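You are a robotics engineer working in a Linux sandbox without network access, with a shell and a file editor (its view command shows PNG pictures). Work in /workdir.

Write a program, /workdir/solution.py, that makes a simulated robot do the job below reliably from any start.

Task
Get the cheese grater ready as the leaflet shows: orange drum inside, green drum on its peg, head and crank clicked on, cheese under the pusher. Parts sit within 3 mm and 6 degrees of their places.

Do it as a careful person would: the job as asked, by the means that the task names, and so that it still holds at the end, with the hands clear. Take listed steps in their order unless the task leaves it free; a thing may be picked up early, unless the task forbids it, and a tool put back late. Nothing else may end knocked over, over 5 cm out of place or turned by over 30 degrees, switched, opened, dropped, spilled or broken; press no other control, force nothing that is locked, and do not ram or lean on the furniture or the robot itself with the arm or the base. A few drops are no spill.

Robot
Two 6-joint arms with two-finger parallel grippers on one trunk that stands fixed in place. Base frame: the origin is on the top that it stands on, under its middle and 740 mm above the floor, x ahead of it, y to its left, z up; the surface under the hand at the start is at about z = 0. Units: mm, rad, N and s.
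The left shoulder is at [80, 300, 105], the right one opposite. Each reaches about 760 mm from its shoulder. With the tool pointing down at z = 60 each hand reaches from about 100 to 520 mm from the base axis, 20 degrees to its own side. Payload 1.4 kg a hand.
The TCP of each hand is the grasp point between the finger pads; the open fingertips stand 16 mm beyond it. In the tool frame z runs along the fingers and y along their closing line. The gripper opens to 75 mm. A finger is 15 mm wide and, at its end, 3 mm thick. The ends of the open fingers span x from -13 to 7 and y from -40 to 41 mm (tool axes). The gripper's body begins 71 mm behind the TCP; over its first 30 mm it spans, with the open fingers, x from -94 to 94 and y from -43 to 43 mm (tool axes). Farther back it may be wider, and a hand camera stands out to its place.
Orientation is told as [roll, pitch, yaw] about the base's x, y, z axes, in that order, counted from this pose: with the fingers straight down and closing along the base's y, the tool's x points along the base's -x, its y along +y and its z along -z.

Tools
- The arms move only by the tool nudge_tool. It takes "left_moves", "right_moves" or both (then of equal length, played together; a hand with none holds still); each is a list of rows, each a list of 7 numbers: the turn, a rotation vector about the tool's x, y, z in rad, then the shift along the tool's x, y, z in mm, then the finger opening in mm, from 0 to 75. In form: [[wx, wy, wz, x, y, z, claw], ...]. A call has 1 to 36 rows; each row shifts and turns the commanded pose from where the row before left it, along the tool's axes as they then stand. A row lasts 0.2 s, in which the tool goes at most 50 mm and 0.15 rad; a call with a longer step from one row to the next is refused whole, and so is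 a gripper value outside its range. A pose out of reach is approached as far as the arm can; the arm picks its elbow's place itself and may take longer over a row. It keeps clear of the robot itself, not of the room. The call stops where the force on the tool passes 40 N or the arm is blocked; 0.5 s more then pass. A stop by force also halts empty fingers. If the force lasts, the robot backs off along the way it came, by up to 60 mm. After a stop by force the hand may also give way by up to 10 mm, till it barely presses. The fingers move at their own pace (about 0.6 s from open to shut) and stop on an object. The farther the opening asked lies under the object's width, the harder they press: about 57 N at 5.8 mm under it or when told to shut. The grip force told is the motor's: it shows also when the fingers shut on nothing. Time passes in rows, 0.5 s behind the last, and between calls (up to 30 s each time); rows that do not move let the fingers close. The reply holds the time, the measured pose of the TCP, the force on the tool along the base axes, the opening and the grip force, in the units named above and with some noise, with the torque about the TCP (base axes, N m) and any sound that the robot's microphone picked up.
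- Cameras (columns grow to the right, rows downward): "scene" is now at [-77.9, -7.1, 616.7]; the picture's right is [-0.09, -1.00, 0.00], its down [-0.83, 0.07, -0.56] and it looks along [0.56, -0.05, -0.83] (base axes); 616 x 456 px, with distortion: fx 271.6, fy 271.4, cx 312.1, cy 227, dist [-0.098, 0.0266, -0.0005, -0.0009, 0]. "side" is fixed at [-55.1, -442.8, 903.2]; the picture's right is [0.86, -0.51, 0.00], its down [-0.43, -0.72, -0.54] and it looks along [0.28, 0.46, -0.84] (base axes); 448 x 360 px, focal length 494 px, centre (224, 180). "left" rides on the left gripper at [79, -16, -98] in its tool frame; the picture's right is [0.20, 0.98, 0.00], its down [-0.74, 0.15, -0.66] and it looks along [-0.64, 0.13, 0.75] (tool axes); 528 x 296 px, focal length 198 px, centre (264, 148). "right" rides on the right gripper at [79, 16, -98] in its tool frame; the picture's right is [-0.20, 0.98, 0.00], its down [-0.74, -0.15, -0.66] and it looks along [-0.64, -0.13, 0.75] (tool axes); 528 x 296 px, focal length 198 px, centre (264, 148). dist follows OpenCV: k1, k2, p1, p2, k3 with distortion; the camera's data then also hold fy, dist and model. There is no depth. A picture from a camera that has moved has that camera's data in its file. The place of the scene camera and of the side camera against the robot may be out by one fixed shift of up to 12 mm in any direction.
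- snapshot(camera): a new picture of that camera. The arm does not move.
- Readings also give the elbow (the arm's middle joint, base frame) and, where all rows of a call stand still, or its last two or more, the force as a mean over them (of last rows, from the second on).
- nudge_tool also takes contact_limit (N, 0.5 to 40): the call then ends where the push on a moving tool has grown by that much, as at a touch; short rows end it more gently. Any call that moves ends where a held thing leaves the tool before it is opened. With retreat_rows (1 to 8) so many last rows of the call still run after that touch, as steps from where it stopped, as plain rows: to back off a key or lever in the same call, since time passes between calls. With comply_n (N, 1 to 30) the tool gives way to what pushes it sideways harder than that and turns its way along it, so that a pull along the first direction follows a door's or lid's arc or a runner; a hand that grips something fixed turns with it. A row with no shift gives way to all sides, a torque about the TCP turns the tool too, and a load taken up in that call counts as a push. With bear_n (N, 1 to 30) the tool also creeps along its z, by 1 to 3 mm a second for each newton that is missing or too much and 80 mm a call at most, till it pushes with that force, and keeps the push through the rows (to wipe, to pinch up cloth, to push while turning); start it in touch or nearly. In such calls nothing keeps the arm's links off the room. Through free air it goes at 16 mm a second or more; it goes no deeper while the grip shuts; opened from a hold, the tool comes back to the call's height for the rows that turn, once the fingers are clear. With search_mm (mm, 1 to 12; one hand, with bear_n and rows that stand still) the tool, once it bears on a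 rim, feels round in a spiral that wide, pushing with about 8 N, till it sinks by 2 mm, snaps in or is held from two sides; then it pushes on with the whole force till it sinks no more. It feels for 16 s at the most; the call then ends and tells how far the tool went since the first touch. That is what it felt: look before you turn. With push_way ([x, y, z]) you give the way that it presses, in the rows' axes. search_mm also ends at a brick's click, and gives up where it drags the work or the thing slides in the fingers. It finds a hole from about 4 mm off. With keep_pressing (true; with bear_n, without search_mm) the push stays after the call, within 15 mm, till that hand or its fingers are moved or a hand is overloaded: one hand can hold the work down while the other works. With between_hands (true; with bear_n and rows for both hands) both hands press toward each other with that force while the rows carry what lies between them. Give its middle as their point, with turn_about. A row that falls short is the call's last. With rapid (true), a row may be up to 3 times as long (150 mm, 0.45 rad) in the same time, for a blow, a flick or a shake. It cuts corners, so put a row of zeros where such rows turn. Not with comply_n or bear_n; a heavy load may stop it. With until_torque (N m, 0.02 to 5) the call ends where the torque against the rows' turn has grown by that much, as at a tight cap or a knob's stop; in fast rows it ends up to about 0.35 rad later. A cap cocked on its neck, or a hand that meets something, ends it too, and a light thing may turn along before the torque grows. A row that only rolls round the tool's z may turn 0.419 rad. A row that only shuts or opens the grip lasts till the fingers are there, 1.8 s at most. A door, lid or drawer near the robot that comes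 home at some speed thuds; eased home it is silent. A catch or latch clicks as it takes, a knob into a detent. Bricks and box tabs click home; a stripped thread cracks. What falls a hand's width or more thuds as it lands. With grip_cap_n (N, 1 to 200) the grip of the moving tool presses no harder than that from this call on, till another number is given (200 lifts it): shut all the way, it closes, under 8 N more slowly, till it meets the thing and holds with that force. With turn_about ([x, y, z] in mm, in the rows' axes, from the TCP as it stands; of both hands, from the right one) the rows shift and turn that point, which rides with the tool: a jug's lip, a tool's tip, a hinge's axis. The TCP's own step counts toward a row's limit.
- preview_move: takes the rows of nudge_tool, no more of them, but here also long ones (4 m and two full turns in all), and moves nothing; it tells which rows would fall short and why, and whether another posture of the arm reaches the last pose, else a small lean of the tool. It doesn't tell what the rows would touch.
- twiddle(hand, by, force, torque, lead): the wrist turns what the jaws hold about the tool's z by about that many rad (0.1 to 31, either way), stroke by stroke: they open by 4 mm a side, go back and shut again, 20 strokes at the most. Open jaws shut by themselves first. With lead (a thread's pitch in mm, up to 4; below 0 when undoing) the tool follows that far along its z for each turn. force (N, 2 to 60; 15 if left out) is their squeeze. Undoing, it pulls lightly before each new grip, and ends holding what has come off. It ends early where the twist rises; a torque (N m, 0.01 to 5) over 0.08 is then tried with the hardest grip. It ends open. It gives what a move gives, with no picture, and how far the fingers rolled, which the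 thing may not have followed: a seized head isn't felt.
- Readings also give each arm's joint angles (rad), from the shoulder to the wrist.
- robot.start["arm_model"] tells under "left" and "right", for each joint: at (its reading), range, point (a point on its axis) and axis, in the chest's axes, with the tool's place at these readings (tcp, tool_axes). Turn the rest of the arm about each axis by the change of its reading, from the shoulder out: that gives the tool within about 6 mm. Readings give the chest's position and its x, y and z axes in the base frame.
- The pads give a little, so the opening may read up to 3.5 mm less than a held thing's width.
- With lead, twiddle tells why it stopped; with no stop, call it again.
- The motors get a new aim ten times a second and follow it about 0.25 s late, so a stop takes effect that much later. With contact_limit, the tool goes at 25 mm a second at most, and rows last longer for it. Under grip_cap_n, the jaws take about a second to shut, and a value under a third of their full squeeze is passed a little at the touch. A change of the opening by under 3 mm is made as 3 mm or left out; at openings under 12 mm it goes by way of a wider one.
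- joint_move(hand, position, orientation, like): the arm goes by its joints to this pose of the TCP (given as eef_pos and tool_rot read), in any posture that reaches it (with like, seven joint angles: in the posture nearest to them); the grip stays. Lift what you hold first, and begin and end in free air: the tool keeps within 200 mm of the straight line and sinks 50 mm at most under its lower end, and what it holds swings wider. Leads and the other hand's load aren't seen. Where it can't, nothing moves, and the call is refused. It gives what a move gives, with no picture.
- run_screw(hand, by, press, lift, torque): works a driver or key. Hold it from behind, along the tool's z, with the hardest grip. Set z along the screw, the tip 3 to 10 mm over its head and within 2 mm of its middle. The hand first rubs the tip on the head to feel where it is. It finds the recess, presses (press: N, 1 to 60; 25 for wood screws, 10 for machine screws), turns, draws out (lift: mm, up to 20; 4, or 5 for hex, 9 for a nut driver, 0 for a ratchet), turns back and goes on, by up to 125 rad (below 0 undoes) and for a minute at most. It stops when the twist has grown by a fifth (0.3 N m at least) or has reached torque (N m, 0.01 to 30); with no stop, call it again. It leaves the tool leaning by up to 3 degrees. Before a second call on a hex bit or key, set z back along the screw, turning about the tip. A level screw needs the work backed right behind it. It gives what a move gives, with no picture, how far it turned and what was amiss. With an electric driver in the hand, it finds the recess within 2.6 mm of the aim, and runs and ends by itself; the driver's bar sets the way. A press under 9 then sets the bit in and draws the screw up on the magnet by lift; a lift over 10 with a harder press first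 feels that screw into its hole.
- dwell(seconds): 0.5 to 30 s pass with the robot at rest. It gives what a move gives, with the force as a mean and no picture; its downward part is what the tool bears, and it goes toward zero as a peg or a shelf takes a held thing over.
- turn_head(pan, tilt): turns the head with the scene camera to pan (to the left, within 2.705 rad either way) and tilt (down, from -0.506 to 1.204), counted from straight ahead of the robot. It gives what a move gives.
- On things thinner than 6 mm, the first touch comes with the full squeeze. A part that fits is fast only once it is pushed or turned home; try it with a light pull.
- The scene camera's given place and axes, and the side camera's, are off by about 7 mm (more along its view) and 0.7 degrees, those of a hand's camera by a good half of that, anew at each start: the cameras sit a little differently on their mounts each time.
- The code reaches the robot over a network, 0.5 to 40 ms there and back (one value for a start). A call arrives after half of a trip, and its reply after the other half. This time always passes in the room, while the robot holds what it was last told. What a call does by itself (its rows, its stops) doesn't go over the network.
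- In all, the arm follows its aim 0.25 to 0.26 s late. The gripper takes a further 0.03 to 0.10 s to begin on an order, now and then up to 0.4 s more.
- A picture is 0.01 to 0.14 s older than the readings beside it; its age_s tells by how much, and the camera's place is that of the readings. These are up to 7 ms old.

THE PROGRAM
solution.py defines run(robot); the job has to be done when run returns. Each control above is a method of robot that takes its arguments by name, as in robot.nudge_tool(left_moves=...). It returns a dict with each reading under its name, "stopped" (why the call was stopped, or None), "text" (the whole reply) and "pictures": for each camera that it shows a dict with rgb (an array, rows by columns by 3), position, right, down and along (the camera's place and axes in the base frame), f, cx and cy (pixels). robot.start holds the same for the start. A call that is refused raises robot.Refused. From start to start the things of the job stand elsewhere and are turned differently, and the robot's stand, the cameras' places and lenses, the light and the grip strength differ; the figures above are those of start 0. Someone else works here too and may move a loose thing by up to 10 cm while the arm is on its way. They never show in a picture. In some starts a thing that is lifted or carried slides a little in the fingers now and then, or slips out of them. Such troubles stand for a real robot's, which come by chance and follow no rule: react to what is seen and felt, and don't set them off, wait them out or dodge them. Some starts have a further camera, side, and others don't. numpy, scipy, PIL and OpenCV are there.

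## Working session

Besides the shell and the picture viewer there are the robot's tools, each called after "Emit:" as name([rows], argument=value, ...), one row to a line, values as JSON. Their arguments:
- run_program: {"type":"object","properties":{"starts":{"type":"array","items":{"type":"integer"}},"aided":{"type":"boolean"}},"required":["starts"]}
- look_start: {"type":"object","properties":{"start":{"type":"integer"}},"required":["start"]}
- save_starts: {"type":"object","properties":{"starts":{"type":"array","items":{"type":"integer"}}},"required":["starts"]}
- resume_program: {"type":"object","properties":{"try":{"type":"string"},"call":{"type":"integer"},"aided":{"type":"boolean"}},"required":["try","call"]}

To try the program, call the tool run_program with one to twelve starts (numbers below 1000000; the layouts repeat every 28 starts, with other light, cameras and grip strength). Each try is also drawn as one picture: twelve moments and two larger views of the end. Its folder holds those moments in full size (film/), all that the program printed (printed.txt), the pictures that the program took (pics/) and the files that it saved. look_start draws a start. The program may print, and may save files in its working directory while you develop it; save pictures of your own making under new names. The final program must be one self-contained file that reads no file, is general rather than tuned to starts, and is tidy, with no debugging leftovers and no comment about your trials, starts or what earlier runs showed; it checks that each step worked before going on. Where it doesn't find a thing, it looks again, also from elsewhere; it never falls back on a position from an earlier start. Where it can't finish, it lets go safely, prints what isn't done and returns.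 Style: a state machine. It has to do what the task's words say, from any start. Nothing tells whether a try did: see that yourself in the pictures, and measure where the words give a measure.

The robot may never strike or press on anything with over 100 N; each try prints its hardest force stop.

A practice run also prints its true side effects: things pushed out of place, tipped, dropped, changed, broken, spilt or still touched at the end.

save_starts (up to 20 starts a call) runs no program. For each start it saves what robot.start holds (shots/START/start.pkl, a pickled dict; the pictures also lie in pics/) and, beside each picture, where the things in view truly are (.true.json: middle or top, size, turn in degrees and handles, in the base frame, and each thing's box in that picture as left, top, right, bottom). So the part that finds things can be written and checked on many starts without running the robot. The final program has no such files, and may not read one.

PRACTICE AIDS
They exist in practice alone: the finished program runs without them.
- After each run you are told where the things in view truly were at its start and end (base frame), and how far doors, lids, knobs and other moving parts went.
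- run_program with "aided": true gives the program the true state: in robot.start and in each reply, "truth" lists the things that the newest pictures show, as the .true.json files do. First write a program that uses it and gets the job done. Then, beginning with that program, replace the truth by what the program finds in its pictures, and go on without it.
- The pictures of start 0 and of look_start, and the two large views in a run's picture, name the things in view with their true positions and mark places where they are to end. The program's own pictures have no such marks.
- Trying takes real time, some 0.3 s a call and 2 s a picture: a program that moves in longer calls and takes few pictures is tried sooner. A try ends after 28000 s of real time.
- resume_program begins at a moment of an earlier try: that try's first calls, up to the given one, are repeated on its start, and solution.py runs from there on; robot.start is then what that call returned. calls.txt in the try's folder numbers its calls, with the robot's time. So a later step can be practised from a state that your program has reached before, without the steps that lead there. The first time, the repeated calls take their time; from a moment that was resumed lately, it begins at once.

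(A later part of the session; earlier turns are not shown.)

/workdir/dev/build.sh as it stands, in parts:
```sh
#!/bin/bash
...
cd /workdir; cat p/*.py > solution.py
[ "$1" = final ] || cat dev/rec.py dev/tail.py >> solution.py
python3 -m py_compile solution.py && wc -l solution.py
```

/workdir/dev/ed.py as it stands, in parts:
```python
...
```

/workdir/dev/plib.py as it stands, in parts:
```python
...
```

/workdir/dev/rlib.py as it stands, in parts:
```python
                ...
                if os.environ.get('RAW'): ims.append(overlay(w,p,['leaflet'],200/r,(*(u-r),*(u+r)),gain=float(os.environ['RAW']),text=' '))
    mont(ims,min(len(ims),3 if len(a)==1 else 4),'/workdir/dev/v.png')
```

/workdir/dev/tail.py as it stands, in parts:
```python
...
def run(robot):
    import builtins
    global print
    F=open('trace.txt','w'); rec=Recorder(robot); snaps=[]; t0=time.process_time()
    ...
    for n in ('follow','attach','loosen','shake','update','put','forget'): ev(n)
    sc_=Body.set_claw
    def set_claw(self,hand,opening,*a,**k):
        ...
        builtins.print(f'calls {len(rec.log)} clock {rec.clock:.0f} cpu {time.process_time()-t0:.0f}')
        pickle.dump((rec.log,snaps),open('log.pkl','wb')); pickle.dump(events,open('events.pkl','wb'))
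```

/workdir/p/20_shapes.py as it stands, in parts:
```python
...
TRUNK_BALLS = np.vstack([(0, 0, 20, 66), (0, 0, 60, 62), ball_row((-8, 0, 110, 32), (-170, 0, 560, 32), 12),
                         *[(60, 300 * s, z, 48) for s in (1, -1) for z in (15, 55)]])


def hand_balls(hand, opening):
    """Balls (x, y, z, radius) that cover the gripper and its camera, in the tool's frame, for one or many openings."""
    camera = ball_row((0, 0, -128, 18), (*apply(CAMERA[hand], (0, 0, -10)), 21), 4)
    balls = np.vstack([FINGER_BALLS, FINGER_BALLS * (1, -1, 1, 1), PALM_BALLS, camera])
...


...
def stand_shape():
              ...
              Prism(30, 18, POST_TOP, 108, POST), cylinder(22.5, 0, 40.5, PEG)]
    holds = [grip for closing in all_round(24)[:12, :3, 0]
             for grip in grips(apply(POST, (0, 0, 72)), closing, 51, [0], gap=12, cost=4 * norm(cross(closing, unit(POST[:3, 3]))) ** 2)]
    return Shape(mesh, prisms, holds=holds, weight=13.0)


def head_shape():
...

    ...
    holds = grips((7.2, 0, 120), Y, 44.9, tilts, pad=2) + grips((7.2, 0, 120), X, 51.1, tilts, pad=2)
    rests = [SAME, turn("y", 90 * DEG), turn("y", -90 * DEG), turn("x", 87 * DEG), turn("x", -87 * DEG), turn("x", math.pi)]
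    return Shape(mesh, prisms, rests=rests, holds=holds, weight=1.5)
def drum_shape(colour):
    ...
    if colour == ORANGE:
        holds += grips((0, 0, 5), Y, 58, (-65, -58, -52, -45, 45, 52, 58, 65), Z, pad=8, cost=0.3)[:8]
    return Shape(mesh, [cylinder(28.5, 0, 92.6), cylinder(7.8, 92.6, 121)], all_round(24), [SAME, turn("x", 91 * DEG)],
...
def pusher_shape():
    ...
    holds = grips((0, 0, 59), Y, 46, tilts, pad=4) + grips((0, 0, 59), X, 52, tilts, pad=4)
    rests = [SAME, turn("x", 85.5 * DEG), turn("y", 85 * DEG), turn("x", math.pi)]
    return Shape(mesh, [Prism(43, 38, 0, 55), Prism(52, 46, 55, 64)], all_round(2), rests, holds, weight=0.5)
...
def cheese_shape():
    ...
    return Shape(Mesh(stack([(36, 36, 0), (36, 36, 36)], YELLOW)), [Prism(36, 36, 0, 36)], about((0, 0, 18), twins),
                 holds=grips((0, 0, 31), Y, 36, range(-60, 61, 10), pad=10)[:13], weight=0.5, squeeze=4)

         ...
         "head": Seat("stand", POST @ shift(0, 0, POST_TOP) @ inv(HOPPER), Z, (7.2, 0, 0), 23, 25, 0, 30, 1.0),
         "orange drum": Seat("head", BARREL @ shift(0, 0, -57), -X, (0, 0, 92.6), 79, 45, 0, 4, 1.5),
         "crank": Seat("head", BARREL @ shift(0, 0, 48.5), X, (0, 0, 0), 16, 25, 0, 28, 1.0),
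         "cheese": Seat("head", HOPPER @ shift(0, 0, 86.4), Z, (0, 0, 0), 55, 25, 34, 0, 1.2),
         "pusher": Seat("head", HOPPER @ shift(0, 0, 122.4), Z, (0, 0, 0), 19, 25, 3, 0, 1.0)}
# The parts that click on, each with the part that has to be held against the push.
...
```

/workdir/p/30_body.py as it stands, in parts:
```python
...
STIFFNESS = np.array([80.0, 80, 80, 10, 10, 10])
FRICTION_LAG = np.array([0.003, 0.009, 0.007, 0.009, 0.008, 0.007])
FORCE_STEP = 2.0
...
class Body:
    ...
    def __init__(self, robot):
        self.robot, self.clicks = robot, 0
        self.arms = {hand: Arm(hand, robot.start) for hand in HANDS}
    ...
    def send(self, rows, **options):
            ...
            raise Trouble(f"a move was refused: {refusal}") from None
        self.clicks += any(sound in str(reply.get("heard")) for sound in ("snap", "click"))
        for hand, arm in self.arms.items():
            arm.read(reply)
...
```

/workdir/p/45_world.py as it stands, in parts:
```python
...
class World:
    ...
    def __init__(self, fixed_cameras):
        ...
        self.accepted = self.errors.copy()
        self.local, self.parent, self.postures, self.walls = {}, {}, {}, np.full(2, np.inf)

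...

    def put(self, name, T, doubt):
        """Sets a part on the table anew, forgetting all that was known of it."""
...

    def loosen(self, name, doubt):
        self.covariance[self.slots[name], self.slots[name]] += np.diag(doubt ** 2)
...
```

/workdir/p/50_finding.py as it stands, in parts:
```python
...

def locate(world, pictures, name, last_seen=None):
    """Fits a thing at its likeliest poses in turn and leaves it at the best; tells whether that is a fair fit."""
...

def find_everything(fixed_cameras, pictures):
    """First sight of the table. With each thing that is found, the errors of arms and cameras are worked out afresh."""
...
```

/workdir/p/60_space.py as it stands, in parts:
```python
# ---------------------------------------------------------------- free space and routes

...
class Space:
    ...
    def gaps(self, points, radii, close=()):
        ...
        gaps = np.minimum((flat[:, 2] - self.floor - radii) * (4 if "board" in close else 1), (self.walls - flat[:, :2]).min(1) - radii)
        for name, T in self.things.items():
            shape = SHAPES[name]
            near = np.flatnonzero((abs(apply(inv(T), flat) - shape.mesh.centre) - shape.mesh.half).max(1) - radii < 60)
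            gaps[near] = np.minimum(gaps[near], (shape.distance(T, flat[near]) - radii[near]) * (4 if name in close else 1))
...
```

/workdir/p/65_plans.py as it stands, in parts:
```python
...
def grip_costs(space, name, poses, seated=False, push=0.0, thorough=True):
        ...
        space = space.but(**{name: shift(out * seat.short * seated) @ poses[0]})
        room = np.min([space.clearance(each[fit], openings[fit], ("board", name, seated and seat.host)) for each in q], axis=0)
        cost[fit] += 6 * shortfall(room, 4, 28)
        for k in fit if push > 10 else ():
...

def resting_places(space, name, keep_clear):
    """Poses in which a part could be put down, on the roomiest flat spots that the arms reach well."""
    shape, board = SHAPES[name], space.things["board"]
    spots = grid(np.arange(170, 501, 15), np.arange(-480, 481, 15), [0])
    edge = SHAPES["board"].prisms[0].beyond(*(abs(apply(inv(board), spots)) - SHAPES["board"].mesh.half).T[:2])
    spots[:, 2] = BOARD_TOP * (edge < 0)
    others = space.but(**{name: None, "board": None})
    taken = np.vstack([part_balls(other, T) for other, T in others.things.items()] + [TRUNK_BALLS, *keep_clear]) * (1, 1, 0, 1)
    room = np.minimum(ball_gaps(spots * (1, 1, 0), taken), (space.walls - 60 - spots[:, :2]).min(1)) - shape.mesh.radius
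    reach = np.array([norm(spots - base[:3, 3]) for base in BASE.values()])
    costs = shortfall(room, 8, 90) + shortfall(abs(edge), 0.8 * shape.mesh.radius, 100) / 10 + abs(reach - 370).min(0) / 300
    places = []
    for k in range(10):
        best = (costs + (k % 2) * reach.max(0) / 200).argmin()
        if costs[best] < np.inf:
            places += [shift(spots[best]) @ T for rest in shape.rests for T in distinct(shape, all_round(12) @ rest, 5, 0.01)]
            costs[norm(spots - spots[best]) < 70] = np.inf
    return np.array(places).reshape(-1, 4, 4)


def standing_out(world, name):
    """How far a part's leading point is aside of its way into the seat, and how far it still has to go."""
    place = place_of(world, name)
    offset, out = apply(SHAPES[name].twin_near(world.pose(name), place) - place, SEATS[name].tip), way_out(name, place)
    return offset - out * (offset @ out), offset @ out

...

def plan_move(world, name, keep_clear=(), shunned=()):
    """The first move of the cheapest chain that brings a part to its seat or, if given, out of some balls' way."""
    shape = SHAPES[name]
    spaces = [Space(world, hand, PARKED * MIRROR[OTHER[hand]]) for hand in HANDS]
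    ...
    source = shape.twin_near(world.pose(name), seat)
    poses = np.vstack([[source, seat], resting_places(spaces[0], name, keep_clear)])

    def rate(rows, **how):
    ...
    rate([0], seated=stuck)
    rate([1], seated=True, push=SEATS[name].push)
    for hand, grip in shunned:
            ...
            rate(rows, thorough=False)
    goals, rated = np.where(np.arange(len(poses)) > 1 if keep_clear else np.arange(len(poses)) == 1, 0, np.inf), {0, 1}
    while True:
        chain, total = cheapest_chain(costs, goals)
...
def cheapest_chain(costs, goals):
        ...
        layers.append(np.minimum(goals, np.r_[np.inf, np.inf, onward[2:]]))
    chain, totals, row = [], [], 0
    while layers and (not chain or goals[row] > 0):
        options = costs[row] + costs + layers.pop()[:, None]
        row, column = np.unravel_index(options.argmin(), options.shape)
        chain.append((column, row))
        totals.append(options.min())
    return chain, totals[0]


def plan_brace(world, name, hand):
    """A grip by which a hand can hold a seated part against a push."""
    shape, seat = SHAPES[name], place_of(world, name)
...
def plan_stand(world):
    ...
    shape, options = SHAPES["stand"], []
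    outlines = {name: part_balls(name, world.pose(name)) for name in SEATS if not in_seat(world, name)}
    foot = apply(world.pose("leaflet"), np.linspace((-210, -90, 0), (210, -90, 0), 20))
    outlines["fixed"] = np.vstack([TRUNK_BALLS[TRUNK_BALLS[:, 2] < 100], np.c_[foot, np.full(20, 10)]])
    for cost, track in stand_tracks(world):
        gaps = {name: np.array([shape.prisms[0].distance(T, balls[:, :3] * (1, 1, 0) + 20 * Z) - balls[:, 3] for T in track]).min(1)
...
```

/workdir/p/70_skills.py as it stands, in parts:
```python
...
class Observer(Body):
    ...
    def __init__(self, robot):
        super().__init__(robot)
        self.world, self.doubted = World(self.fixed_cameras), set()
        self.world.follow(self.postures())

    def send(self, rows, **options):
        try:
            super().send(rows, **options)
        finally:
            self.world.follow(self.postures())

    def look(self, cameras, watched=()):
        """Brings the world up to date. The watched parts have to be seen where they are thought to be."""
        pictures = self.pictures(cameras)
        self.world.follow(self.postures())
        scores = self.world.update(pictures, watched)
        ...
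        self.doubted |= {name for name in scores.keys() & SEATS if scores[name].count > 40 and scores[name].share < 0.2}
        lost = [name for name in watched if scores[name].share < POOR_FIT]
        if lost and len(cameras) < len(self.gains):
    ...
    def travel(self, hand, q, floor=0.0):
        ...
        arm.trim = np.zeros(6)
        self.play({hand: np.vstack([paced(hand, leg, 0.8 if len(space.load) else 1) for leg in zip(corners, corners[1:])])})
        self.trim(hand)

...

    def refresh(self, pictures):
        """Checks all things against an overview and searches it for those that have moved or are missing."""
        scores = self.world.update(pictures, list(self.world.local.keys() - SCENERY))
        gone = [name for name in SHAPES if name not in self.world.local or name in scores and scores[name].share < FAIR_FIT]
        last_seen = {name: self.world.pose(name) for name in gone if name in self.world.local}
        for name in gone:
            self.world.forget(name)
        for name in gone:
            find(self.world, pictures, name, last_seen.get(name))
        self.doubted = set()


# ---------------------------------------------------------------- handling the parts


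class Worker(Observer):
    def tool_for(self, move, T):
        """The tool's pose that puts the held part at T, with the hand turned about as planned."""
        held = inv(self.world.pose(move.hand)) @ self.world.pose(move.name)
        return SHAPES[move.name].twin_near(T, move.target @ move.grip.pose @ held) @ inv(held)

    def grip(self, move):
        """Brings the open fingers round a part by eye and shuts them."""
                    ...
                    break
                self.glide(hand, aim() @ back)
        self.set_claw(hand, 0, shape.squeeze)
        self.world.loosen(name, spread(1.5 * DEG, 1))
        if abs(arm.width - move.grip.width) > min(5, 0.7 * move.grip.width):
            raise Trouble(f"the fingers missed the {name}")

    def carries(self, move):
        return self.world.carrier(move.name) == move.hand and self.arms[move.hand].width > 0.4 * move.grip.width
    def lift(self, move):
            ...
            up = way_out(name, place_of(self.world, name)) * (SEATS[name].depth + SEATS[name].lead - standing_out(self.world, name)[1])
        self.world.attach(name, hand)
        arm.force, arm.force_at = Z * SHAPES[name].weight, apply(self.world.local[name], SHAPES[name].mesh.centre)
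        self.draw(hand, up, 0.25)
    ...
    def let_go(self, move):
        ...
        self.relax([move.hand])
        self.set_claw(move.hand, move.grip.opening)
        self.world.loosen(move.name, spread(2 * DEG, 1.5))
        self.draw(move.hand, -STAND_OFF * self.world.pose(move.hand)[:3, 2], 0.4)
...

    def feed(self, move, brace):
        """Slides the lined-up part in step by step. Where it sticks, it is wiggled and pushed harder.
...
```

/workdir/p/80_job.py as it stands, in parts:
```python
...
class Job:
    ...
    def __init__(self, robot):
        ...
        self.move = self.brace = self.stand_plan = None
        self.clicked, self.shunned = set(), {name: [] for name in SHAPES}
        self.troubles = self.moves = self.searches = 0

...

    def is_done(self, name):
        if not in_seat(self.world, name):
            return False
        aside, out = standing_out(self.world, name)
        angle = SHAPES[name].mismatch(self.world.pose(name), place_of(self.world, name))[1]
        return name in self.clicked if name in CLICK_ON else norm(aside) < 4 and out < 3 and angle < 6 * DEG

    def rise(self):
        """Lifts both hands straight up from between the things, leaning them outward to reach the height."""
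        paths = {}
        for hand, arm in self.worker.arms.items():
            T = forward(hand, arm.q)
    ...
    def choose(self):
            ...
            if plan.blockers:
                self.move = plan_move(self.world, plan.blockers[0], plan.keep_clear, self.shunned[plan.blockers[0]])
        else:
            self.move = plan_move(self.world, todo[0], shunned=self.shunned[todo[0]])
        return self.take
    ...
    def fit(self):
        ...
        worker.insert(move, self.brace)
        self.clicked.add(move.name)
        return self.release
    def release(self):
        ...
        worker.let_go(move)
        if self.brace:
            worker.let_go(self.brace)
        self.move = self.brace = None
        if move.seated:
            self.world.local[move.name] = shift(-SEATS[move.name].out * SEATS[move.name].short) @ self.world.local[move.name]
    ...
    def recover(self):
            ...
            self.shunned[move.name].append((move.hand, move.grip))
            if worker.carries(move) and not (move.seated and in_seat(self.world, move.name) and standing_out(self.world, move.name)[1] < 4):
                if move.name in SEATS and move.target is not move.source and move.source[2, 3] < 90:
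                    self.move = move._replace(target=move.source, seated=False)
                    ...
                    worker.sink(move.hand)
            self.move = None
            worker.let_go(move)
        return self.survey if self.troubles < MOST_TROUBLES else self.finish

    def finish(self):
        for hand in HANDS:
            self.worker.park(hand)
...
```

```bash
cd /workdir/dev; cat > e1.py <<'E'
from ed import *
# seats, grips
sub('20','grips((0, 0, 5), Y, 58,','grips((0, 0, 3), Y, 58,')
sub('20','BARREL @ shift(0, 0, -57), -X, (0, 0, 92.6), 79, 45','BARREL @ shift(0, 0, -59), -X, (0, 0, 92.6), 77, 45')
sub('20','BARREL @ shift(0, 0, 48.5), X, (0, 0, 0), 16, 25','BARREL @ shift(0, 0, 47.2), X, (0, 0, 0), 16, 25')
sub('20','HOPPER @ shift(0, 0, 86.4), Z, (0, 0, 0), 55, 25, 34','HOPPER @ shift(0, 0, 84.5), Z, (0, 0, 0), 56.5, 25, 35')
sub('20','HOPPER @ shift(0, 0, 122.4), Z, (0, 0, 0), 19, 25, 3','HOPPER @ shift(0, 0, 120.5), Z, (0, 0, 0), 20.5, 25, 3')
sub('20','weight=0.5, squeeze=4)','weight=0.5, squeeze=3)')
sub('20','''    holds = [grip for closing in all_round(24)[:12, :3, 0]
             for grip in grips(apply(POST, (0, 0, 72)), closing, 51, [0], gap=12, cost=4 * norm(cross(closing, unit(POST[:3, 3]))) ** 2)]''',
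'''    holds = [grip for off in np.arange(-75, 91, 15) * DEG
             for grip in grips(apply(POST, 72 * Z), apply(turn("z", off), POST[:3, 3]), 51, [0], gap=12, cost=12 * math.sin(off) ** 2)]''')
sub('20','''

def hand_balls(''','''
ARM_FOOT = Prism(82, 210, 0, 65)


def hand_balls(''')
sub('20','''for z in (15, 55)]])

ARM_FOOT''','''for z in (15, 55)]])
ARM_FOOT''')
sub('60','''        for name, T in self.things.items():
            shape = SHAPES[name]
            near''','''        near = np.flatnonzero(flat[:, 0] - radii < 160)
        gaps[near] = np.minimum(gaps[near], ARM_FOOT.distance(BASE["left"], abs(flat[near])) - radii[near])
        for name, T in self.things.items():
            shape = SHAPES[name]
            near''')
# body
sub('30','FRICTION_LAG = np.array([0.003, 0.009, 0.007, 0.009, 0.008, 0.007])','FRICTION_LAG = np.array([0.004, 0.010, 0.010, 0.011, 0.009, 0.007])')
sub('30','self.robot, self.clicks = robot, 0','self.robot, self.heard = robot, ""')
sub('30','''    def send(self, rows, **options):
        try:''','''    def send(self, rows, **options):
        self.heard = ""
        try:''')
sub('30','''        self.clicks += any(sound in str(reply.get("heard")) for sound in ("snap", "click"))
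''','''        self.heard = str(reply.get("heard"))
''')
# world: families
sub('45','''        self.local, self.parent, self.postures, self.walls = {}, {}, {}, np.full(2, np.inf)''',
'''        self.local, self.lost, self.parent, self.postures, self.walls = {}, {}, {}, {}, np.full(2, np.inf)''')
between('45','    def put(self','    def loosen','''    def family(self, name):
        """A part and all that sit on it."""
        return [name] + [each for child in self.parent if self.parent[child] == name for each in self.family(child)]

    def put(self, name, T, doubt):
        """Sets a part, with what sat on it, on the table anew, forgetting all that was known of its pose."""
        slot = self.slots[name]
        self.local.update({each: self.lost.pop(each) for each in self.family(name) if each in self.lost})
        self.local[name], self.parent[name] = T, None
        self.errors[slot] = self.accepted[slot] = self.covariance[slot] = self.covariance[:, slot] = 0
        self.loosen(name, doubt)

    def forget(self, name):
        """Takes a part and what sits on it out of the world, noting where it was."""
        if name in self.local:
            self.attach(name, None)
            self.lost.update({each: self.local.pop(each) for each in self.family(name)})

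''')
between('50','def locate(','def find_everything','''def locate(world, pictures, name):
    """Fits a missing thing at its likeliest poses in turn and leaves it at the best; tells whether that is a fair fit."""
    def attempt(T):
        world.reject()
        world.put(name, T, first_doubt(name))
        counts, shares = np.transpose(list(world.fit(pictures, world.family(name), 9)[1].values()))
        trials.append((shares @ counts / (counts.sum() + 10), len(trials), world.pose(name)))
        return trials[-1][0] > SURE_FIT

    trials, guesses = [], [world.lost[name]] if name in world.lost and not world.parent[name] else []
    if name in SEATS and SEATS[name].host in world.local:
        guesses.append(place_of(world, name))
    if not any(map(attempt, [*guesses, *islice(likely_poses(world, pictures, name), 4 + 2 * len(SHAPES[name].rests))])):
        centre = SHAPES[name].mesh.centre
        any(map(attempt, distinct(SHAPES[name], max(trials)[2] @ about(centre, all_round(4)), 5, 0.1)))
    world.reject()
    world.put(name, max(trials)[2], first_doubt(name))
    if max(trials)[0] < FAIR_FIT:
        world.forget(name)
    return name in world.local


''')
# observer
sub('70','''        self.world, self.doubted = World(self.fixed_cameras), set()
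''','''        self.world, self.doubted, self.locked = World(self.fixed_cameras), set(), set()
''')
sub('70','''            self.world.follow(self.postures())

    def look''','''            self.world.follow(self.postures())
            held = {name for name in self.world.local if self.world.parent[name] in HANDS}
            if "snap" in self.heard or "click" in self.heard:
                self.locked |= held
            elif "pop" in self.heard:
                self.locked -= held

    def misses(self, name, score, least):
        """Whether too few of a part's edges were found. One that sits in another part may be hidden by it."""
        return score.share < least and (score.count > 40 or self.world.parent[name] not in SHAPES)

    def look''')
sub('70','lost = [name for name in watched if scores[name].share < POOR_FIT]','lost = [name for name in watched if self.misses(name, scores[name], POOR_FIT)]')
between('70','    def refresh(','# ------','''    def refresh(self, pictures):
        """Checks all things against an overview and searches it for those that have moved or are missing."""
        world, searched = self.world, set()
        for _ in range(3):
            scores = world.update(pictures, list(world.local.keys() - SCENERY))
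            for name in SHAPES:
                seated = world.parent.get(name) in SHAPES
                if name in scores.keys() - self.locked and self.misses(name, scores[name], POOR_FIT if seated else FAIR_FIT):
                    world.forget(name)
            gone = [name for name in SHAPES if name not in world.local.keys() | searched]
            searched.update(gone[:1])
            if not gone:
                break
            for name in gone:
                if name not in world.local and not world.parent.get(name):
                    searched.add(name)
                    if locate(world, pictures, name):
                        world.accept(world.fit(pictures, world.family(name), first=0.3)[0])
        self.doubted = set()


''')
sub('70','''            searched.update(gone[:1])
''','')
sub('70','''        self.play({hand: np.vstack([paced(hand, leg, 0.8 if len(space.load) else 1) for leg in zip(corners, corners[1:])])})
        self.trim(hand)''','''        self.play({hand: np.vstack([paced(hand, leg, 0.8 if len(space.load) else 1) for leg in zip(corners, corners[1:])])})
        self.trim(hand)''')
sub('70','''                self.glide(hand, aim() @ back)
        self.set_claw(hand, 0, shape.squeeze)''','''                self.glide(hand, aim() @ back)
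        if (abs(inv(aim()) @ self.world.pose(hand))[:3, 3] > (6, 4, 6)).any():
            raise Trouble(f"the fingers do not get round the {name}")
        self.set_claw(hand, 0, shape.squeeze)''')
sub('70','''            raise Trouble(f"the fingers missed the {name}")
''','''            raise Trouble(f"the fingers missed the {name}")
        self.world.attach(name, hand)
''')
sub('70','''        self.world.attach(name, hand)
        arm.force, arm''','''        arm.force, arm''')
sub('70','''        self.set_claw(move.hand, move.grip.opening)
''','''        for opening in (min(move.grip.width + 4, move.grip.opening), move.grip.opening):
            self.set_claw(move.hand, opening)
''')
between('70','    def feed(',None,'''    def feed(self, move, brace=None):
        """Slides the lined-up part in step by step. Where it sticks, it is wiggled and pushed harder.

        Tells whether it has got home or, if it is to slide home by its own weight, well into its seat.
        """
        name, seat = move.name, SEATS[move.name]
        (aside, out), stride, force, stalls = standing_out(self.world, name), 13, 0, 0
        while stalls < 3:
            entered = out < seat.depth - 4
            goal = max(out - stride, min(out - 1, seat.short - 2 * (seat.push > 0)))
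            tool = shift(aside * (entered and seat.push > 0)) @ self.tool_at_seat(move, goal)
            self.push(move, force, brace)
            self.glide(move.hand, tool, 0.12, touch=True)
            if stride < 5 and name not in self.locked:
                self.wiggle(move, tool, 1.5 if entered else 3 + stalls)
            self.world.shake(name, CREEP, force / 10)
            self.look(HANDS, [name, seat.host])
            before, (aside, out) = out, standing_out(self.world, name)
            if name in self.locked if name in CLICK_ON else out < seat.short + 1:
                return True
            if norm(aside) > 6:
                return False
            stride, most = (13 if out < goal + 2 and not force else 3), seat.push if entered else min(seat.push, 4)
            if out > before - 1.2:
                force, stalls = min(most, 1.4 * force + 2.5), stalls + (force >= most)
        return out < (seat.short + 3 if seat.push else seat.depth - 7)

    def insert(self, move, brace):
        self.look(HANDS, [move.name, SEATS[move.name].host])
        for _ in range(4):
            self.line_up(move)
            home = self.feed(move, brace)
            self.relax([each.hand for each in (move, brace) if each])
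            if home:
                return
        raise Trouble(f"the {move.name} does not go home")


''')
# planner
sub('65','''        room = np.min([space.clearance(each[fit], openings[fit], ("board", name, seated and seat.host)) for each in q], axis=0)
''','''        close, widths = ("board", name, seated and seat.host), np.array([grip.width for grip in shape.grips])[index[2]]
        room = np.min([space.but(**{name: None}).clearance(q[0, fit], widths[fit], close),
                       *[space.clearance(each[fit], openings[fit], close) for each in q]], axis=0)
''')
sub('65','''def plan_move(world, name, keep_clear=(), shunned=()):
    """The first move of the cheapest chain that brings a part to its seat or, if given, out of some balls' way."""
''','''def plan_move(world, name, shunned, stand_plan=None):
    """The first move of the cheapest chain that brings a part to its seat or, with a plan for the stand, out of its way."""
''')
sub('65','''    poses = np.vstack([[source, seat], resting_places(spaces[0], name, keep_clear)])
''','''    keep_clear = stand_plan.keep_clear if stand_plan else []
    if stand_plan:
        seat = stand_plan.move.target @ inv(stand_plan.move.source) @ pose_on_stand(name, world.pose("stand"))
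    poses = np.vstack([[source, seat], resting_places(spaces[0], name, keep_clear)])
''')
sub('65','''    if stand_plan:
        seat = stand_plan.move.target @ inv(stand_plan.move.source) @ pose_on_stand(name, world.pose("stand"))
''','''    if stand_plan:
        seat = stand_plan.move.target @ (SEATS["head"].pose if SEATS[name].host == "head" else SAME) @ SEATS[name].pose
''')
sub('65','rate([1], seated=True, push=SEATS[name].push)','rate([1], seated=True, push=SEATS[name].push, thorough=not stand_plan)')
sub('65','''    goals, rated = np.where(np.arange(len(poses)) > 1 if keep_clear else np.arange(len(poses)) == 1, 0, np.inf), {0, 1}
''','''    goals, rated = np.where(np.arange(len(poses)) == 1, 0, np.inf), {0, 1}
    if stand_plan:
        goals = np.r_[np.inf, np.inf, np.minimum((costs[2:] + costs[1]).min(1), 2 * REGRASP_COST)]
''')
sub('65','while layers and (not chain or goals[row] > 0):','while layers and (not chain or goals[row] > remaining):')
sub('65','''        options = costs[row] + costs + layers.pop()[:, None]
        row, column = np.unravel_index(options.argmin(), options.shape)
''','''        onward = layers.pop()
        options = costs[row] + costs + onward[:, None]
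        row, column = np.unravel_index(options.argmin(), options.shape)
''')
between('65','    chain, totals, row = [], [], 0','def plan_brace','''    chain, totals, row = [], [], 0
    for remaining in layers[::-1]:
        options = costs[row] + costs + remaining[:, None]
        row, column = np.unravel_index(options.argmin(), options.shape)
        chain.append((column, row))
        totals.append(options.min())
        if goals[row] == remaining[row]:
            return chain, totals[0]


''')
# job
sub('80','''        self.clicked, self.shunned = set(), {name: [] for name in SHAPES}
''','''        self.placed, self.shunned = set(), {name: [] for name in SHAPES}
''')
between('80','    def is_done','    def rise','''    def is_done(self, name):
        """Whether a part sits in its place. One that has been put there is taken up again only if it is clearly off."""
        if name in self.worker.locked:
            return True
        if not in_seat(self.world, name) or name in CLICK_ON.keys() - self.placed:
            return False
        aside, out = standing_out(self.world, name)
        angle = SHAPES[name].mismatch(self.world.pose(name), place_of(self.world, name))[1]
        return out < 12 if name == "cheese" else norm(aside) < 4 and out < 3.5 and angle < 6 * DEG

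''')
sub('80','plan_move(self.world, plan.blockers[0], plan.keep_clear, self.shunned[plan.blockers[0]])','plan_move(self.world, plan.blockers[0], self.shunned[plan.blockers[0]], plan)')
sub('80','plan_move(self.world, todo[0], shunned=self.shunned[todo[0]])','plan_move(self.world, todo[0], self.shunned[todo[0]])')
sub('80','self.clicked.add(move.name)','self.placed.add(move.name)')
sub('80','''        if self.brace:
            worker.let_go(self.brace)
        self.move = self.brace = None
''','''        self.move = None
        if self.brace:
            worker.feed(self.brace)
            worker.let_go(self.brace)
            self.brace = None
''')
sub('80','''            if worker.carries(move) and not (move.seated and in_seat(self.world, move.name) and standing_out(self.world, move.name)[1] < 4):
''','''            if worker.carries(move) and not (move.seated and self.is_done(move.name)):
''')
E
python3 e1.py; cat fake.py
```

```text
"""offline test of planning: perfect robot, no vision"""
import plib
from vlib import *
from multiprocessing import Pool
import io,contextlib,traceback
def truth(s):
    tr={}
    for f in glob.glob(f'/workdir/shots/{s}/**/*.true.json',recursive=True):
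        d=json.load(open(f)); d=d['things'] if isinstance(d,dict) else d
        for t in d:
            if t['name'] in TN: tr[TN[t['name']]]=t
    return tr
def world_of(s,fixed):
    tr=truth(s); w=World(fixed); rng=np.random.default_rng(s)
    for n,t in tr.items():
        T=tpose(n,t)
        if t['tilt']>45 and n!='cheese':
            sh=SHAPES[n]; k=1 if n!='head' else {8:2,19:1,26:1,20:3}[s]
            T=shift(*t['centre'][:2],0)@turn('z',t['yaw']*DEG if n!='orange drum' else rng.uniform(0,7))@sh.rests[k]
        w.put(n,T,spread(0,0))
    w.walls=np.array(tr['board']['centre'][:2])+[400,600.]
    for h in HANDS: w.errors[w.slots[h,'zero']]=rng.normal(size=6)*ARM_ERRORS['zero']
    w.accepted=w.errors.copy(); return w
class R:
    def __init__(s,k): s.start=pickle.load(open(f'/workdir/shots/{k}/start.pkl','rb'))
def one(s):
    N=[0,0]
    def send(self,rows,**o):
        N[0]+=1; N[1]+=max(map(len,rows.values()))
        for h in rows:
            a=self.arms[h]; a.q=a.goal; a.width=a.claw or (j.brace if j.brace and j.brace.hand==h else j.move).grip.width
            if norm(a.force_now)>13.5: self.clicks+=1
    plib.MOST_TROUBLES=0; plib.MOST_MOVES=20
    Body.send=send; Observer.look=lambda *a:None; Body.pictures=lambda *a:[]
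    def fe(fixed,p): w=world_of(s,fixed); w.follow(j.worker.postures()); return w
    plib.find_everything=fe
    out=io.StringIO(); t0=time.time(); j=Job(R(s)); tk=j.take
    def take():
        m=j.move; print(f"{m.name[:3]}{'' if m.seated else '~'}{m.hand[0].upper()}{m.cost:.0f}",end=' '); return tk()
    j.take=take
    with contextlib.redirect_stdout(out):
        try: j.run()
        except Exception: print(traceback.format_exc()[-900:])
    return f'{s} {time.time()-t0:.0f}s {N} '+out.getvalue()
if __name__=='__main__':
    for t in Pool(2).imap(one,[int(a) for a in sys.argv[1:]] or range(28)): print(t,end='',flush=True)
```

```bash
cd /workdir/dev; cat > e2.py <<'E'
from ed import *
between('70','    def refresh(','# ------','''    def refresh(self, pictures):
        """Checks all things against an overview and searches it for those that have moved or are missing."""
        world = self.world
        scores = world.update(pictures, list(world.local.keys() - SCENERY))
        for name in SHAPES:
            if name in world.local.keys() - self.locked:
                if self.misses(name, scores[name], POOR_FIT if world.parent[name] else FAIR_FIT):
                    world.forget(name)
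        for name in SHAPES:
            if name not in world.local and not world.parent.get(name) and locate(world, pictures, name):
                world.accept(world.fit(pictures, world.family(name), first=0.3)[0])
                if name in SEATS and in_seat(world, name):
                    world.attach(name, SEATS[name].host)
        self.doubted = set()


''')
sub('dev/fake.py','if norm(a.force_now)>13.5: self.clicks+=1',"if norm(a.force_now)>13.5: self.heard='snap'")
sub('dev/fake.py',"N[0]+=1;","self.heard=''; N[0]+=1;")
sub('dev/tail.py','''    sc_=Body.set_claw''','''    trims=[]
    wrapm(Observer,'trim',lambda s,h: trims.append((len(rec.log)-1,h,sys._getframe(2).f_code.co_name,*[getattr(s.arms[h],k).copy() for k in ('goal','q','way','aim','trim')],s.arms[h].load(s.arms[h].q),own_weight_torques(h,s.arms[h].q))))
    sc_=Body.set_claw''')
sub('dev/tail.py',"pickle.dump(events,open('events.pkl','wb'))","pickle.dump(events,open('events.pkl','wb')); pickle.dump(trims,open('trims.pkl','wb'))")
sub('dev/tail.py',"    import builtins\n","    import builtins,sys\n")
E
python3 e2.py; ./build.sh; (OMP_NUM_THREADS=1 timeout 570 python3 fake.py > fake.out 2>&1; cat fake.out)
```

```text
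2042 solution.py
0 21s [198, 1924] hea~R1 sta~R3 cupL0 greR0 heaR1 oraL5 cra~R13 craR12 cheL5 pusL2 The grater is ready.
1 31s [212, 2100] gre~R0 sta~R3 cupL0 greR0 heaR2 ora~L9 ora~R6 oraL1 craR8 cheR5 pusL1 The grater is ready.
2 35s [236, 2270] cup~R0 hea~L1 sta~R2 cupR0 greR0 heaL1 ora~R6 oraL1 craR7 cheR3 pus~R10 pus~R4 pusR0 The grater is ready.
3 27s [216, 2138] cup~R0 hea~L1 sta~R0 cupR0 greR0 heaL1 ora~R5 oraL1 craR8 cheR3 pusR1 The grater is ready.
4 6s [35, 445] cup~L0 choose: no way to grip and place the head
Not done: cup, green drum, head, orange drum, crank, cheese, pusher
5 27s [209, 2109] hea~R0 sta~R1 cupL0 greR0 heaR1 ora~R5 oraL2 cra~R13 craR11 cheR4 pusL1 The grater is ready.
6 25s [216, 2165] cup~R0 hea~L1 sta~R2 cupR0 greR0 heaL1 ora~R6 oraL1 craR8 cheR3 pusL1 The grater is ready.
7 29s [235, 2227] cup~R0 pus~L1 sta~R3 cupR0 greR0 hea~R5 heaL1 ora~R7 oraL2 cra~R13 craR11 cheR6 pusL0 The grater is ready.
8 13s [88, 935] cup~R0 pus~R0 sta~R1 cupR0 greR0 choose: no way to grip and place the head
Not done: head, orange drum, crank, cheese, pusher
9 18s [169, 1676] sta~R4 cupL0 greR0 heaL1 ora~L6 oraL2 craR8 cheR3 choose: no way to grip and place the pusher
Not done: pusher
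10 28s [211, 1993] sta~R2 cupL0 greR0 hea~R5 heaL1 ora~R7 oraL1 cra~R13 craR11 cheR3 pusL1 The grater is ready.
11 7s [36, 457] cup~L0 choose: no way to grip and place the head
Not done: cup, green drum, head, orange drum, crank, cheese, pusher
12 37s [232, 2161] cup~L0 hea~R1 sta~R2 cupL0 greR0 heaR1 ora~L8 ora~L5 oraL2 craR9 cheR3 pus~L5 pusL1 The grater is ready.
13 34s [223, 2153] cup~L0 hea~R3 sta~R1 cupL0 greR0 hea~R7 heaR1 ora~R6 oraL2 craR8 cheR4 pusL1 The grater is ready.
14 29s [209, 2078] hea~R0 sta~R2 cupL0 greR0 heaR1 ora~L6 oraL4 cra~R13 craR11 cheR3 pusL1 The grater is ready.
15 30s [210, 2036] gre~R0 sta~R1 cupL0 greR0 hea~R4 heaR1 ora~L6 oraL2 craR7 cheL2 pusL1 The grater is ready.
16 28s [203, 2056] cup~L0 sta~R3 cupL0 greR0 heaL2 ora~R6 oraL1 craR9 cheR3 pusL2 The grater is ready.
17 26s [187, 1874] cupL0 greR0 heaR1 ora~R8 oraL1 craR10 cheR4 pus~R8 pusR3 The grater is ready.
18 29s [212, 2074] cup~R0 sta~R1 cupR0 greR0 hea~R5 heaL1 ora~L5 oraL2 craR8 cheR3 pusL0 The grater is ready.
19 2s [18, 313] survey: not found: leaflet
Not done: cup, green drum, head, orange drum, crank, cheese, pusher
20 30s [199, 1950] sta~R1 cupL0 greR0 hea~R8 heaR1 ora~L6 oraL3 craR7 cheR4 pusL0 The grater is ready.
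21 28s [204, 2033] sta~R2 cupL0 greR0 hea~L5 heaL1 ora~L8 oraL2 craR8 cheR3 pusL1 The grater is ready.
22 25s [211, 1968] sta~L2 cupL0 greR0 heaL1 ora~L6 oraL1 cra~R12 craR11 cheR3 pus~L4 pusR0 The grater is ready.
23 37s [227, 2162] cup~L0 hea~R1 sta~R3 cupL0 greR0 heaR1 ora~R5 oraL2 craR12 cheR3 pus~L4 pusL1 The grater is ready.
24 8s [35, 451] cup~L0 choose: no way to grip and place the head
Not done: cup, green drum, head, orange drum, crank, cheese, pusher
25 26s [210, 1968] sta~R2 cupL0 greR0 hea~L5 heaL1 oraL1 cra~R13 craR11 cheR4 pus~L4 pusR0 The grater is ready.
26 12s [79, 811] cup~L0 sta~R1 cupL0 greR0 choose: no way to grip and place the head
Not done: head, orange drum, crank, cheese, pusher
27 35s [220, 2097] cup~L0 ora~R1 sta~R3 cupL0 greR0 hea~L4 heaL1 ora~R7 oraL3 cra~R13 craR12 cheR2 choose: no way to grip and place the pusher
Not done: pusher
```

```bash
cd /workdir/dev; cat > e3.py <<'E'
from ed import *
sub('65','clearance(q[0, fit], widths[fit], close)','clearance(q[0, fit], widths[fit], SHAPES)')
sub('dev/fake.py',"    w.walls=","    if 'leaflet' not in tr: w.put('leaflet',shift(600,tr['board']['centre'][1],0)@turn('z',-90*DEG),spread(0,0))\n    w.walls=")
sub('dev/fake.py',"    return f'{s} {time","    pickle.dump({**vars(j.world),'postures':{h:tuple(p) for h,p in j.world.postures.items()}},open(f'/tmp/fw{s}.pkl','wb'))\n    return f'{s} {time")
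E
python3 e3.py; cat > top.py <<'E'
"""top view of a world"""
from fake import *
def load(s):
    W=World([]); vars(W).update(pickle.load(open(f'/tmp/fw{s}.pkl','rb'))); W.postures={h:Posture(*v) for h,v in W.postures.items()}; return W
def top(w,text='',marks=()):
    k=.5; im=np.full((330,600,3),235,np.uint8); P=lambda p:np.int32(np.c_[(560-p[...,1].ravel())*k,(640-p[...,0].ravel())*k])
    col={'stand':(200,60,60),'green drum':(0,160,0),'orange drum':(255,140,0),'head':(130,0,0),'cheese':(230,200,0),'cup':(150,150,160),'crank':(200,0,200),'pusher':(90,90,255),'board':(220,200,160),'leaflet':(190,190,190)}
    for n in sorted(w.local,key=lambda n:(n!='board',n!='stand')):
        m=SHAPES[n].mesh
        for t in apply(w.pose(n),m.vertices)[m.faces]: cv2.fillConvexPoly(im,P(t),col[n])
    for h in HANDS: cv2.fillConvexPoly(im,P(apply(BASE[h],rectangle(72,200,0))),(0,0,0))
    for m in marks: cv2.circle(im,tuple(P(np.array(m[:3]))[0]),int(m[3]*k) if len(m)>3 else 2,(0,0,0),1)
    cv2.line(im,tuple(P(np.array([0,w.walls[1]]))[0]),tuple(P(np.array([700,w.walls[1]]))[0]),(0,0,0),2)
    cv2.putText(im,text,(5,15),0,.5,(0,0,0)); return im
if __name__=='__main__': mont([top(load(s),s) for s in sys.argv[1:]],2,'/workdir/dev/v.png')
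E
OMP_NUM_THREADS=1 python3 fake.py 4 11 24 8 26 9 27 19; python3 top.py 4 11 24 8 26 9 27 19
```

```text
4 7s [35, 445] cup~L0 choose: no way to grip and place the head
Not done: cup, green drum, head, orange drum, crank, cheese, pusher
11 7s [36, 457] cup~L0 choose: no way to grip and place the head
Not done: cup, green drum, head, orange drum, crank, cheese, pusher
24 8s [35, 451] cup~L0 choose: no way to grip and place the head
Not done: cup, green drum, head, orange drum, crank, cheese, pusher
8 16s [88, 935] cup~R0 pus~R0 sta~R1 cupR0 greR0 choose: no way to grip and place the head
Not done: head, orange drum, crank, cheese, pusher
26 12s [79, 811] cup~L0 sta~R1 cupL0 greR0 choose: no way to grip and place the head
Not done: head, orange drum, crank, cheese, pusher
9 20s [169, 1676] sta~R4 cupL0 greR0 heaL1 ora~L6 oraL2 craR4 cheR3 choose: no way to grip and place the pusher
Not done: pusher
27 34s [221, 2104] cup~L0 ora~R1 sta~R3 cupL0 greR0 hea~L4 heaL1 ora~R7 oraL3 cra~R9 craR7 cheR2 choose: no way to grip and place the pusher
Not done: pusher
19 36s [213, 2088] cup~R0 sta~R1 cupR0 greR0 heaL3 ora~R5 oraL2 cra~R9 craR7 cheR3 pusL0 The grater is ready.
```

View /workdir/dev/v.png

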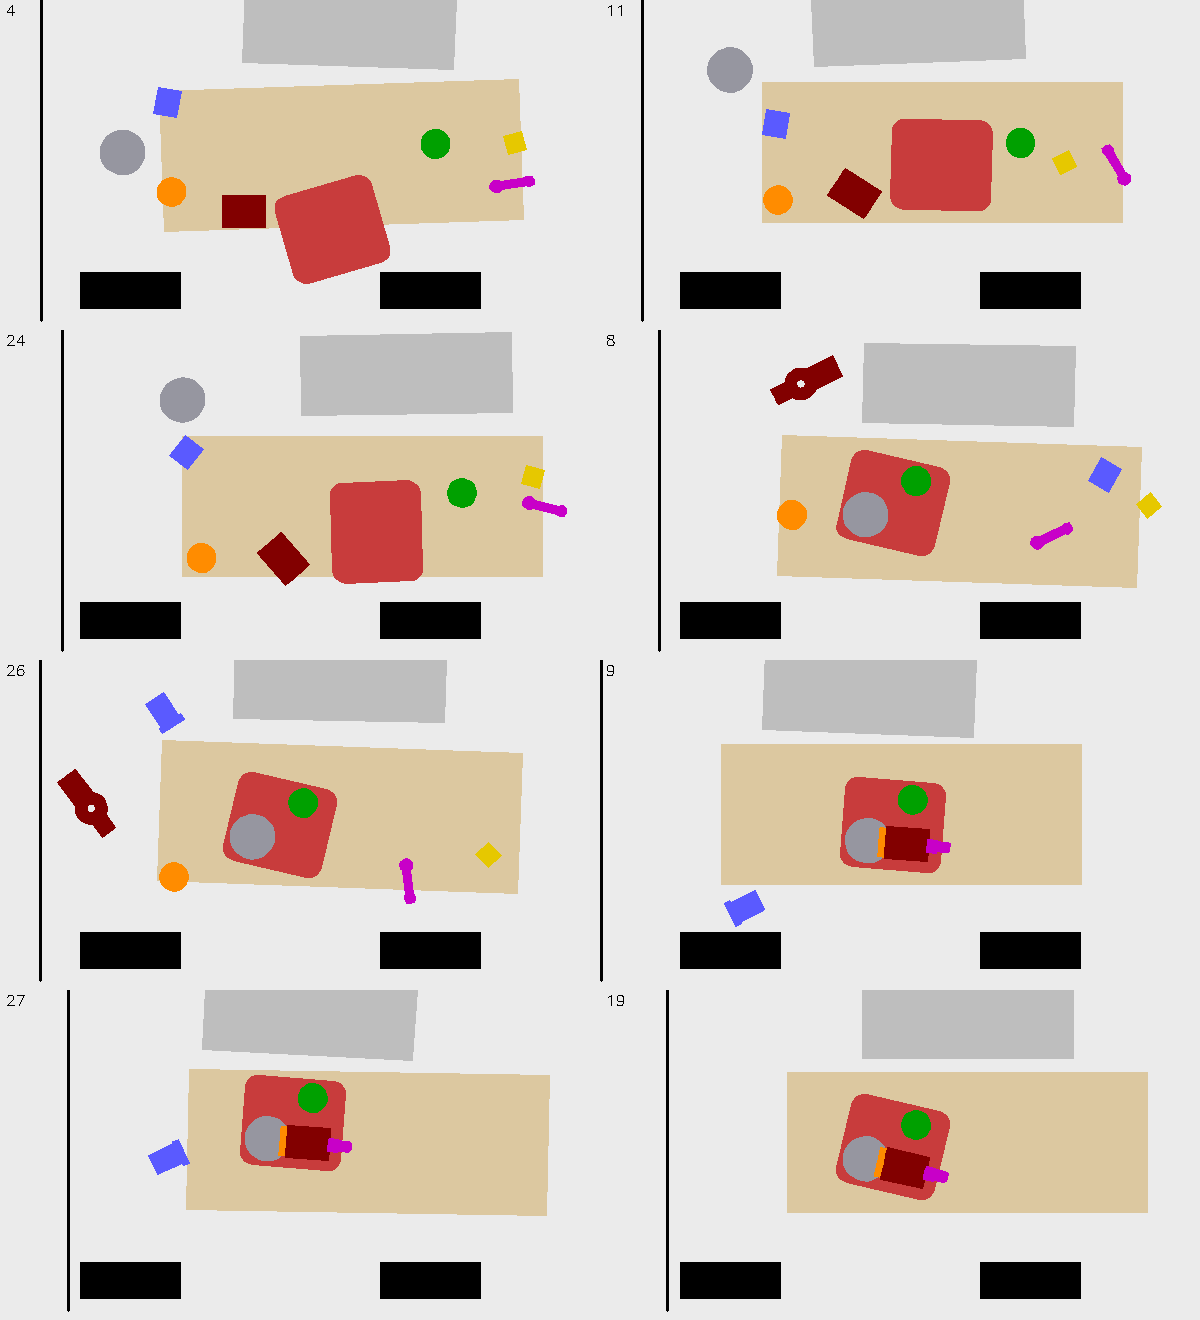

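```bash
cd /workdir/dev; cat > e4.py <<'E'
from ed import *
between('65','def resting_places','def standing_out','''def resting_places(space, name, keep_clear):
    """Poses in which a part could be put down, on the roomiest flat spots that the arms reach well."""
    shape, board = SHAPES[name], space.things["board"]
    spots = grid(np.arange(170, 531, 15), np.arange(-570, 481, 15), [0])
    edge = Prism.beyond(*(abs(apply(inv(board), spots)) - SHAPES["board"].mesh.half).T[:2])
    spots[:, 2] = BOARD_TOP * (edge < 0)
    others = space.but(**{name: None, "board": None})
    taken = np.vstack([footprint(other, T) for other, T in others.things.items()] + [TRUNK_BALLS, *keep_clear]) * (1, 1, 0, 1)
    room = np.minimum(ball_gaps(spots * (1, 1, 0), taken), (space.walls - 50 - spots[:, :2]).min(1))
    reach, places = np.array([norm(spots - base[:3, 3]) for base in BASE.values()]), []
    for rest in shape.rests:
        points = apply(rest, shape.mesh.vertices)
        radius, foot = norm(points[:, :2]).max(), norm(points[points[:, 2] < BOARD_TOP + 3, :2]).max()
        costs = shortfall(room - radius, 12, 100) + shortfall(abs(edge) - foot, 6, 50) / 5 + abs(reach - 370).min(0) / 300
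        costs += shortfall(-edge, -170, -90)
        turns = list(distinct(shape, all_round(12) @ rest, 5, 0.01))
        for k in range(10):
            best = (costs + (k % 2) * reach.max(0) / 200).argmin()
            if costs[best] < np.inf:
                places += [shift(spots[best]) @ T for T in turns]
                costs[norm(spots - spots[best]) < 70] = np.inf
    return np.array(places).reshape(-1, 4, 4)


''')
sub('65','''def resting_places''','''def footprint(name, T):
    """Discs (x, y, 0, radius) that cover the outline of a thing as seen from above."""
    corners = cv2.convexHull(np.float32(apply(T, SHAPES[name].solid.vertices)[:, :2]))[:, 0]
    outline = np.vstack([np.linspace(a, b, int(norm(b - a) / 15) + 2) for a, b in zip(corners, np.roll(corners, 1, axis=0))])
    middle = (corners.min(0) + corners.max(0)) / 2
    return np.vstack([np.c_[outline, np.zeros((len(outline), 2))], (*middle, 0, norm(outline - middle).min())])


def resting_places''')
sub('65',' + [TRUNK_BALLS, *keep_clear]) * (1, 1, 0, 1)',' + [TRUNK_BALLS, *keep_clear]) * (1, 1, 0, 1)')
sub('65','''    outlines = {name: part_balls(name, world.pose(name)) for name in SEATS if not in_seat(world, name)}
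    foot = apply(world.pose("leaflet"), np.linspace((-210, -90, 0), (210, -90, 0), 20))
    outlines["fixed"] = np.vstack([TRUNK_BALLS[TRUNK_BALLS[:, 2] < 100], np.c_[foot, np.full(20, 10)]])
''','''    loose = sorted((name for name in SEATS if not in_seat(world, name)), key=lambda name: -SHAPES[name].mesh.radius)
    outlines = {name: footprint(name, world.pose(name)) for name in loose}
    outlines["fixed"] = np.vstack([TRUNK_BALLS[TRUNK_BALLS[:, 2] < 100], footprint("leaflet", world.pose("leaflet"))])
''')
sub('20','''    rests = [SAME, turn("y", 90 * DEG), turn("y", -90 * DEG)''','''    holds += grips((7.2, 0, 104), Y, 44.9, (-110, -90, -70, 70, 90, 110), cost=1)
    holds += grips((7.2, 0, 14), Y, 33.7, (-150, -130, -110, -90, -70, 70, 90, 110, 130, 150), cost=1)
    holds += [grip for s in (1, -1) for grip in grips((25 * s, 0, 59.2), Y, 64, range(-60, 61, 20), -s * X, cost=2)]
    holds += grips((7.2, 0, 12), X, 44, (-150, -130, -110, 110, 130, 150), cost=1)
    rests = [SAME, turn("y", 90 * DEG), turn("y", -90 * DEG)''')
sub('20','''    rests = [SAME, turn("x", 85.5 * DEG)''','''    holds += [grip for y, width in ((Y, 37.8), (X, 42.8)) for grip in grips((0, 0, 28), y, width, range(-170, 171, 20), cost=1)]
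    rests = [SAME, turn("x", 85.5 * DEG)''')
E
python3 e4.py; OMP_NUM_THREADS=1 python3 fake.py 4 11 24 8 26 9 27 19; python3 -c "
from plib import *
print({n:len(s.grips) for n,s in SHAPES.items()})"; ls w*.pkl
```

```text
4 31s [214, 2130] hea~R0 cup~L0 sta~R2 cupL0 greR0 heaR1 ora~R7 oraL3 craR4 cheR4 pusL0 The grater is ready.
11 29s [224, 2153] hea~R0 cup~L0 sta~R4 cupL0 greR0 heaR1 ora~L10 ora~L6 oraL1 craR4 cheR3 pusL0 The grater is ready.
24 34s [220, 2198] hea~R0 cup~R0 sta~R2 cupR0 greR0 heaR1 ora~R5 oraL1 cra~R9 craR7 cheR3 pusL1 The grater is ready.
8 30s [227, 2264] cup~R0 pus~R0 sta~R1 cupR0 greR0 hea~L9 heaR2 ora~R6 oraL2 craR4 cheR3 pusR0 The grater is ready.
26 35s [238, 2283] cup~L0 sta~R1 cupL0 greR0 hea~L15 hea~L5 heaL1 ora~R5 oraL2 craR3 cheR3 pus~L4 pusL1 The grater is ready.
9 16s [169, 1677] sta~R4 cupL0 greR0 heaL1 ora~L6 oraL2 craR4 cheR3 choose: no way to grip and place the pusher
Not done: pusher
27 40s [238, 2253] ora~R1 cup~L0 sta~R3 cupL0 greR0 hea~L4 heaR1 ora~R6 oraL2 cra~R9 craR7 cheR2 pusL7 The grater is ready.
19 37s [212, 2113] cup~R0 sta~R1 cupR0 greR0 heaL3 ora~R7 oraL2 cra~R9 craR7 cheR3 pusL0 The grater is ready.
{'stand': 24, 'green drum': 42, 'board': 0, 'orange drum': 50, 'head': 139, 'cheese': 13, 'leaflet': 0, 'cup': 8, 'crank': 93, 'pusher': 156}
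w0.pkl
w1.pkl
w12.pkl
w14.pkl
w16.pkl
w19.pkl
w2.pkl
w20.pkl
w24.pkl
w4.pkl
w7.pkl
w8.pkl
w9.pkl
```

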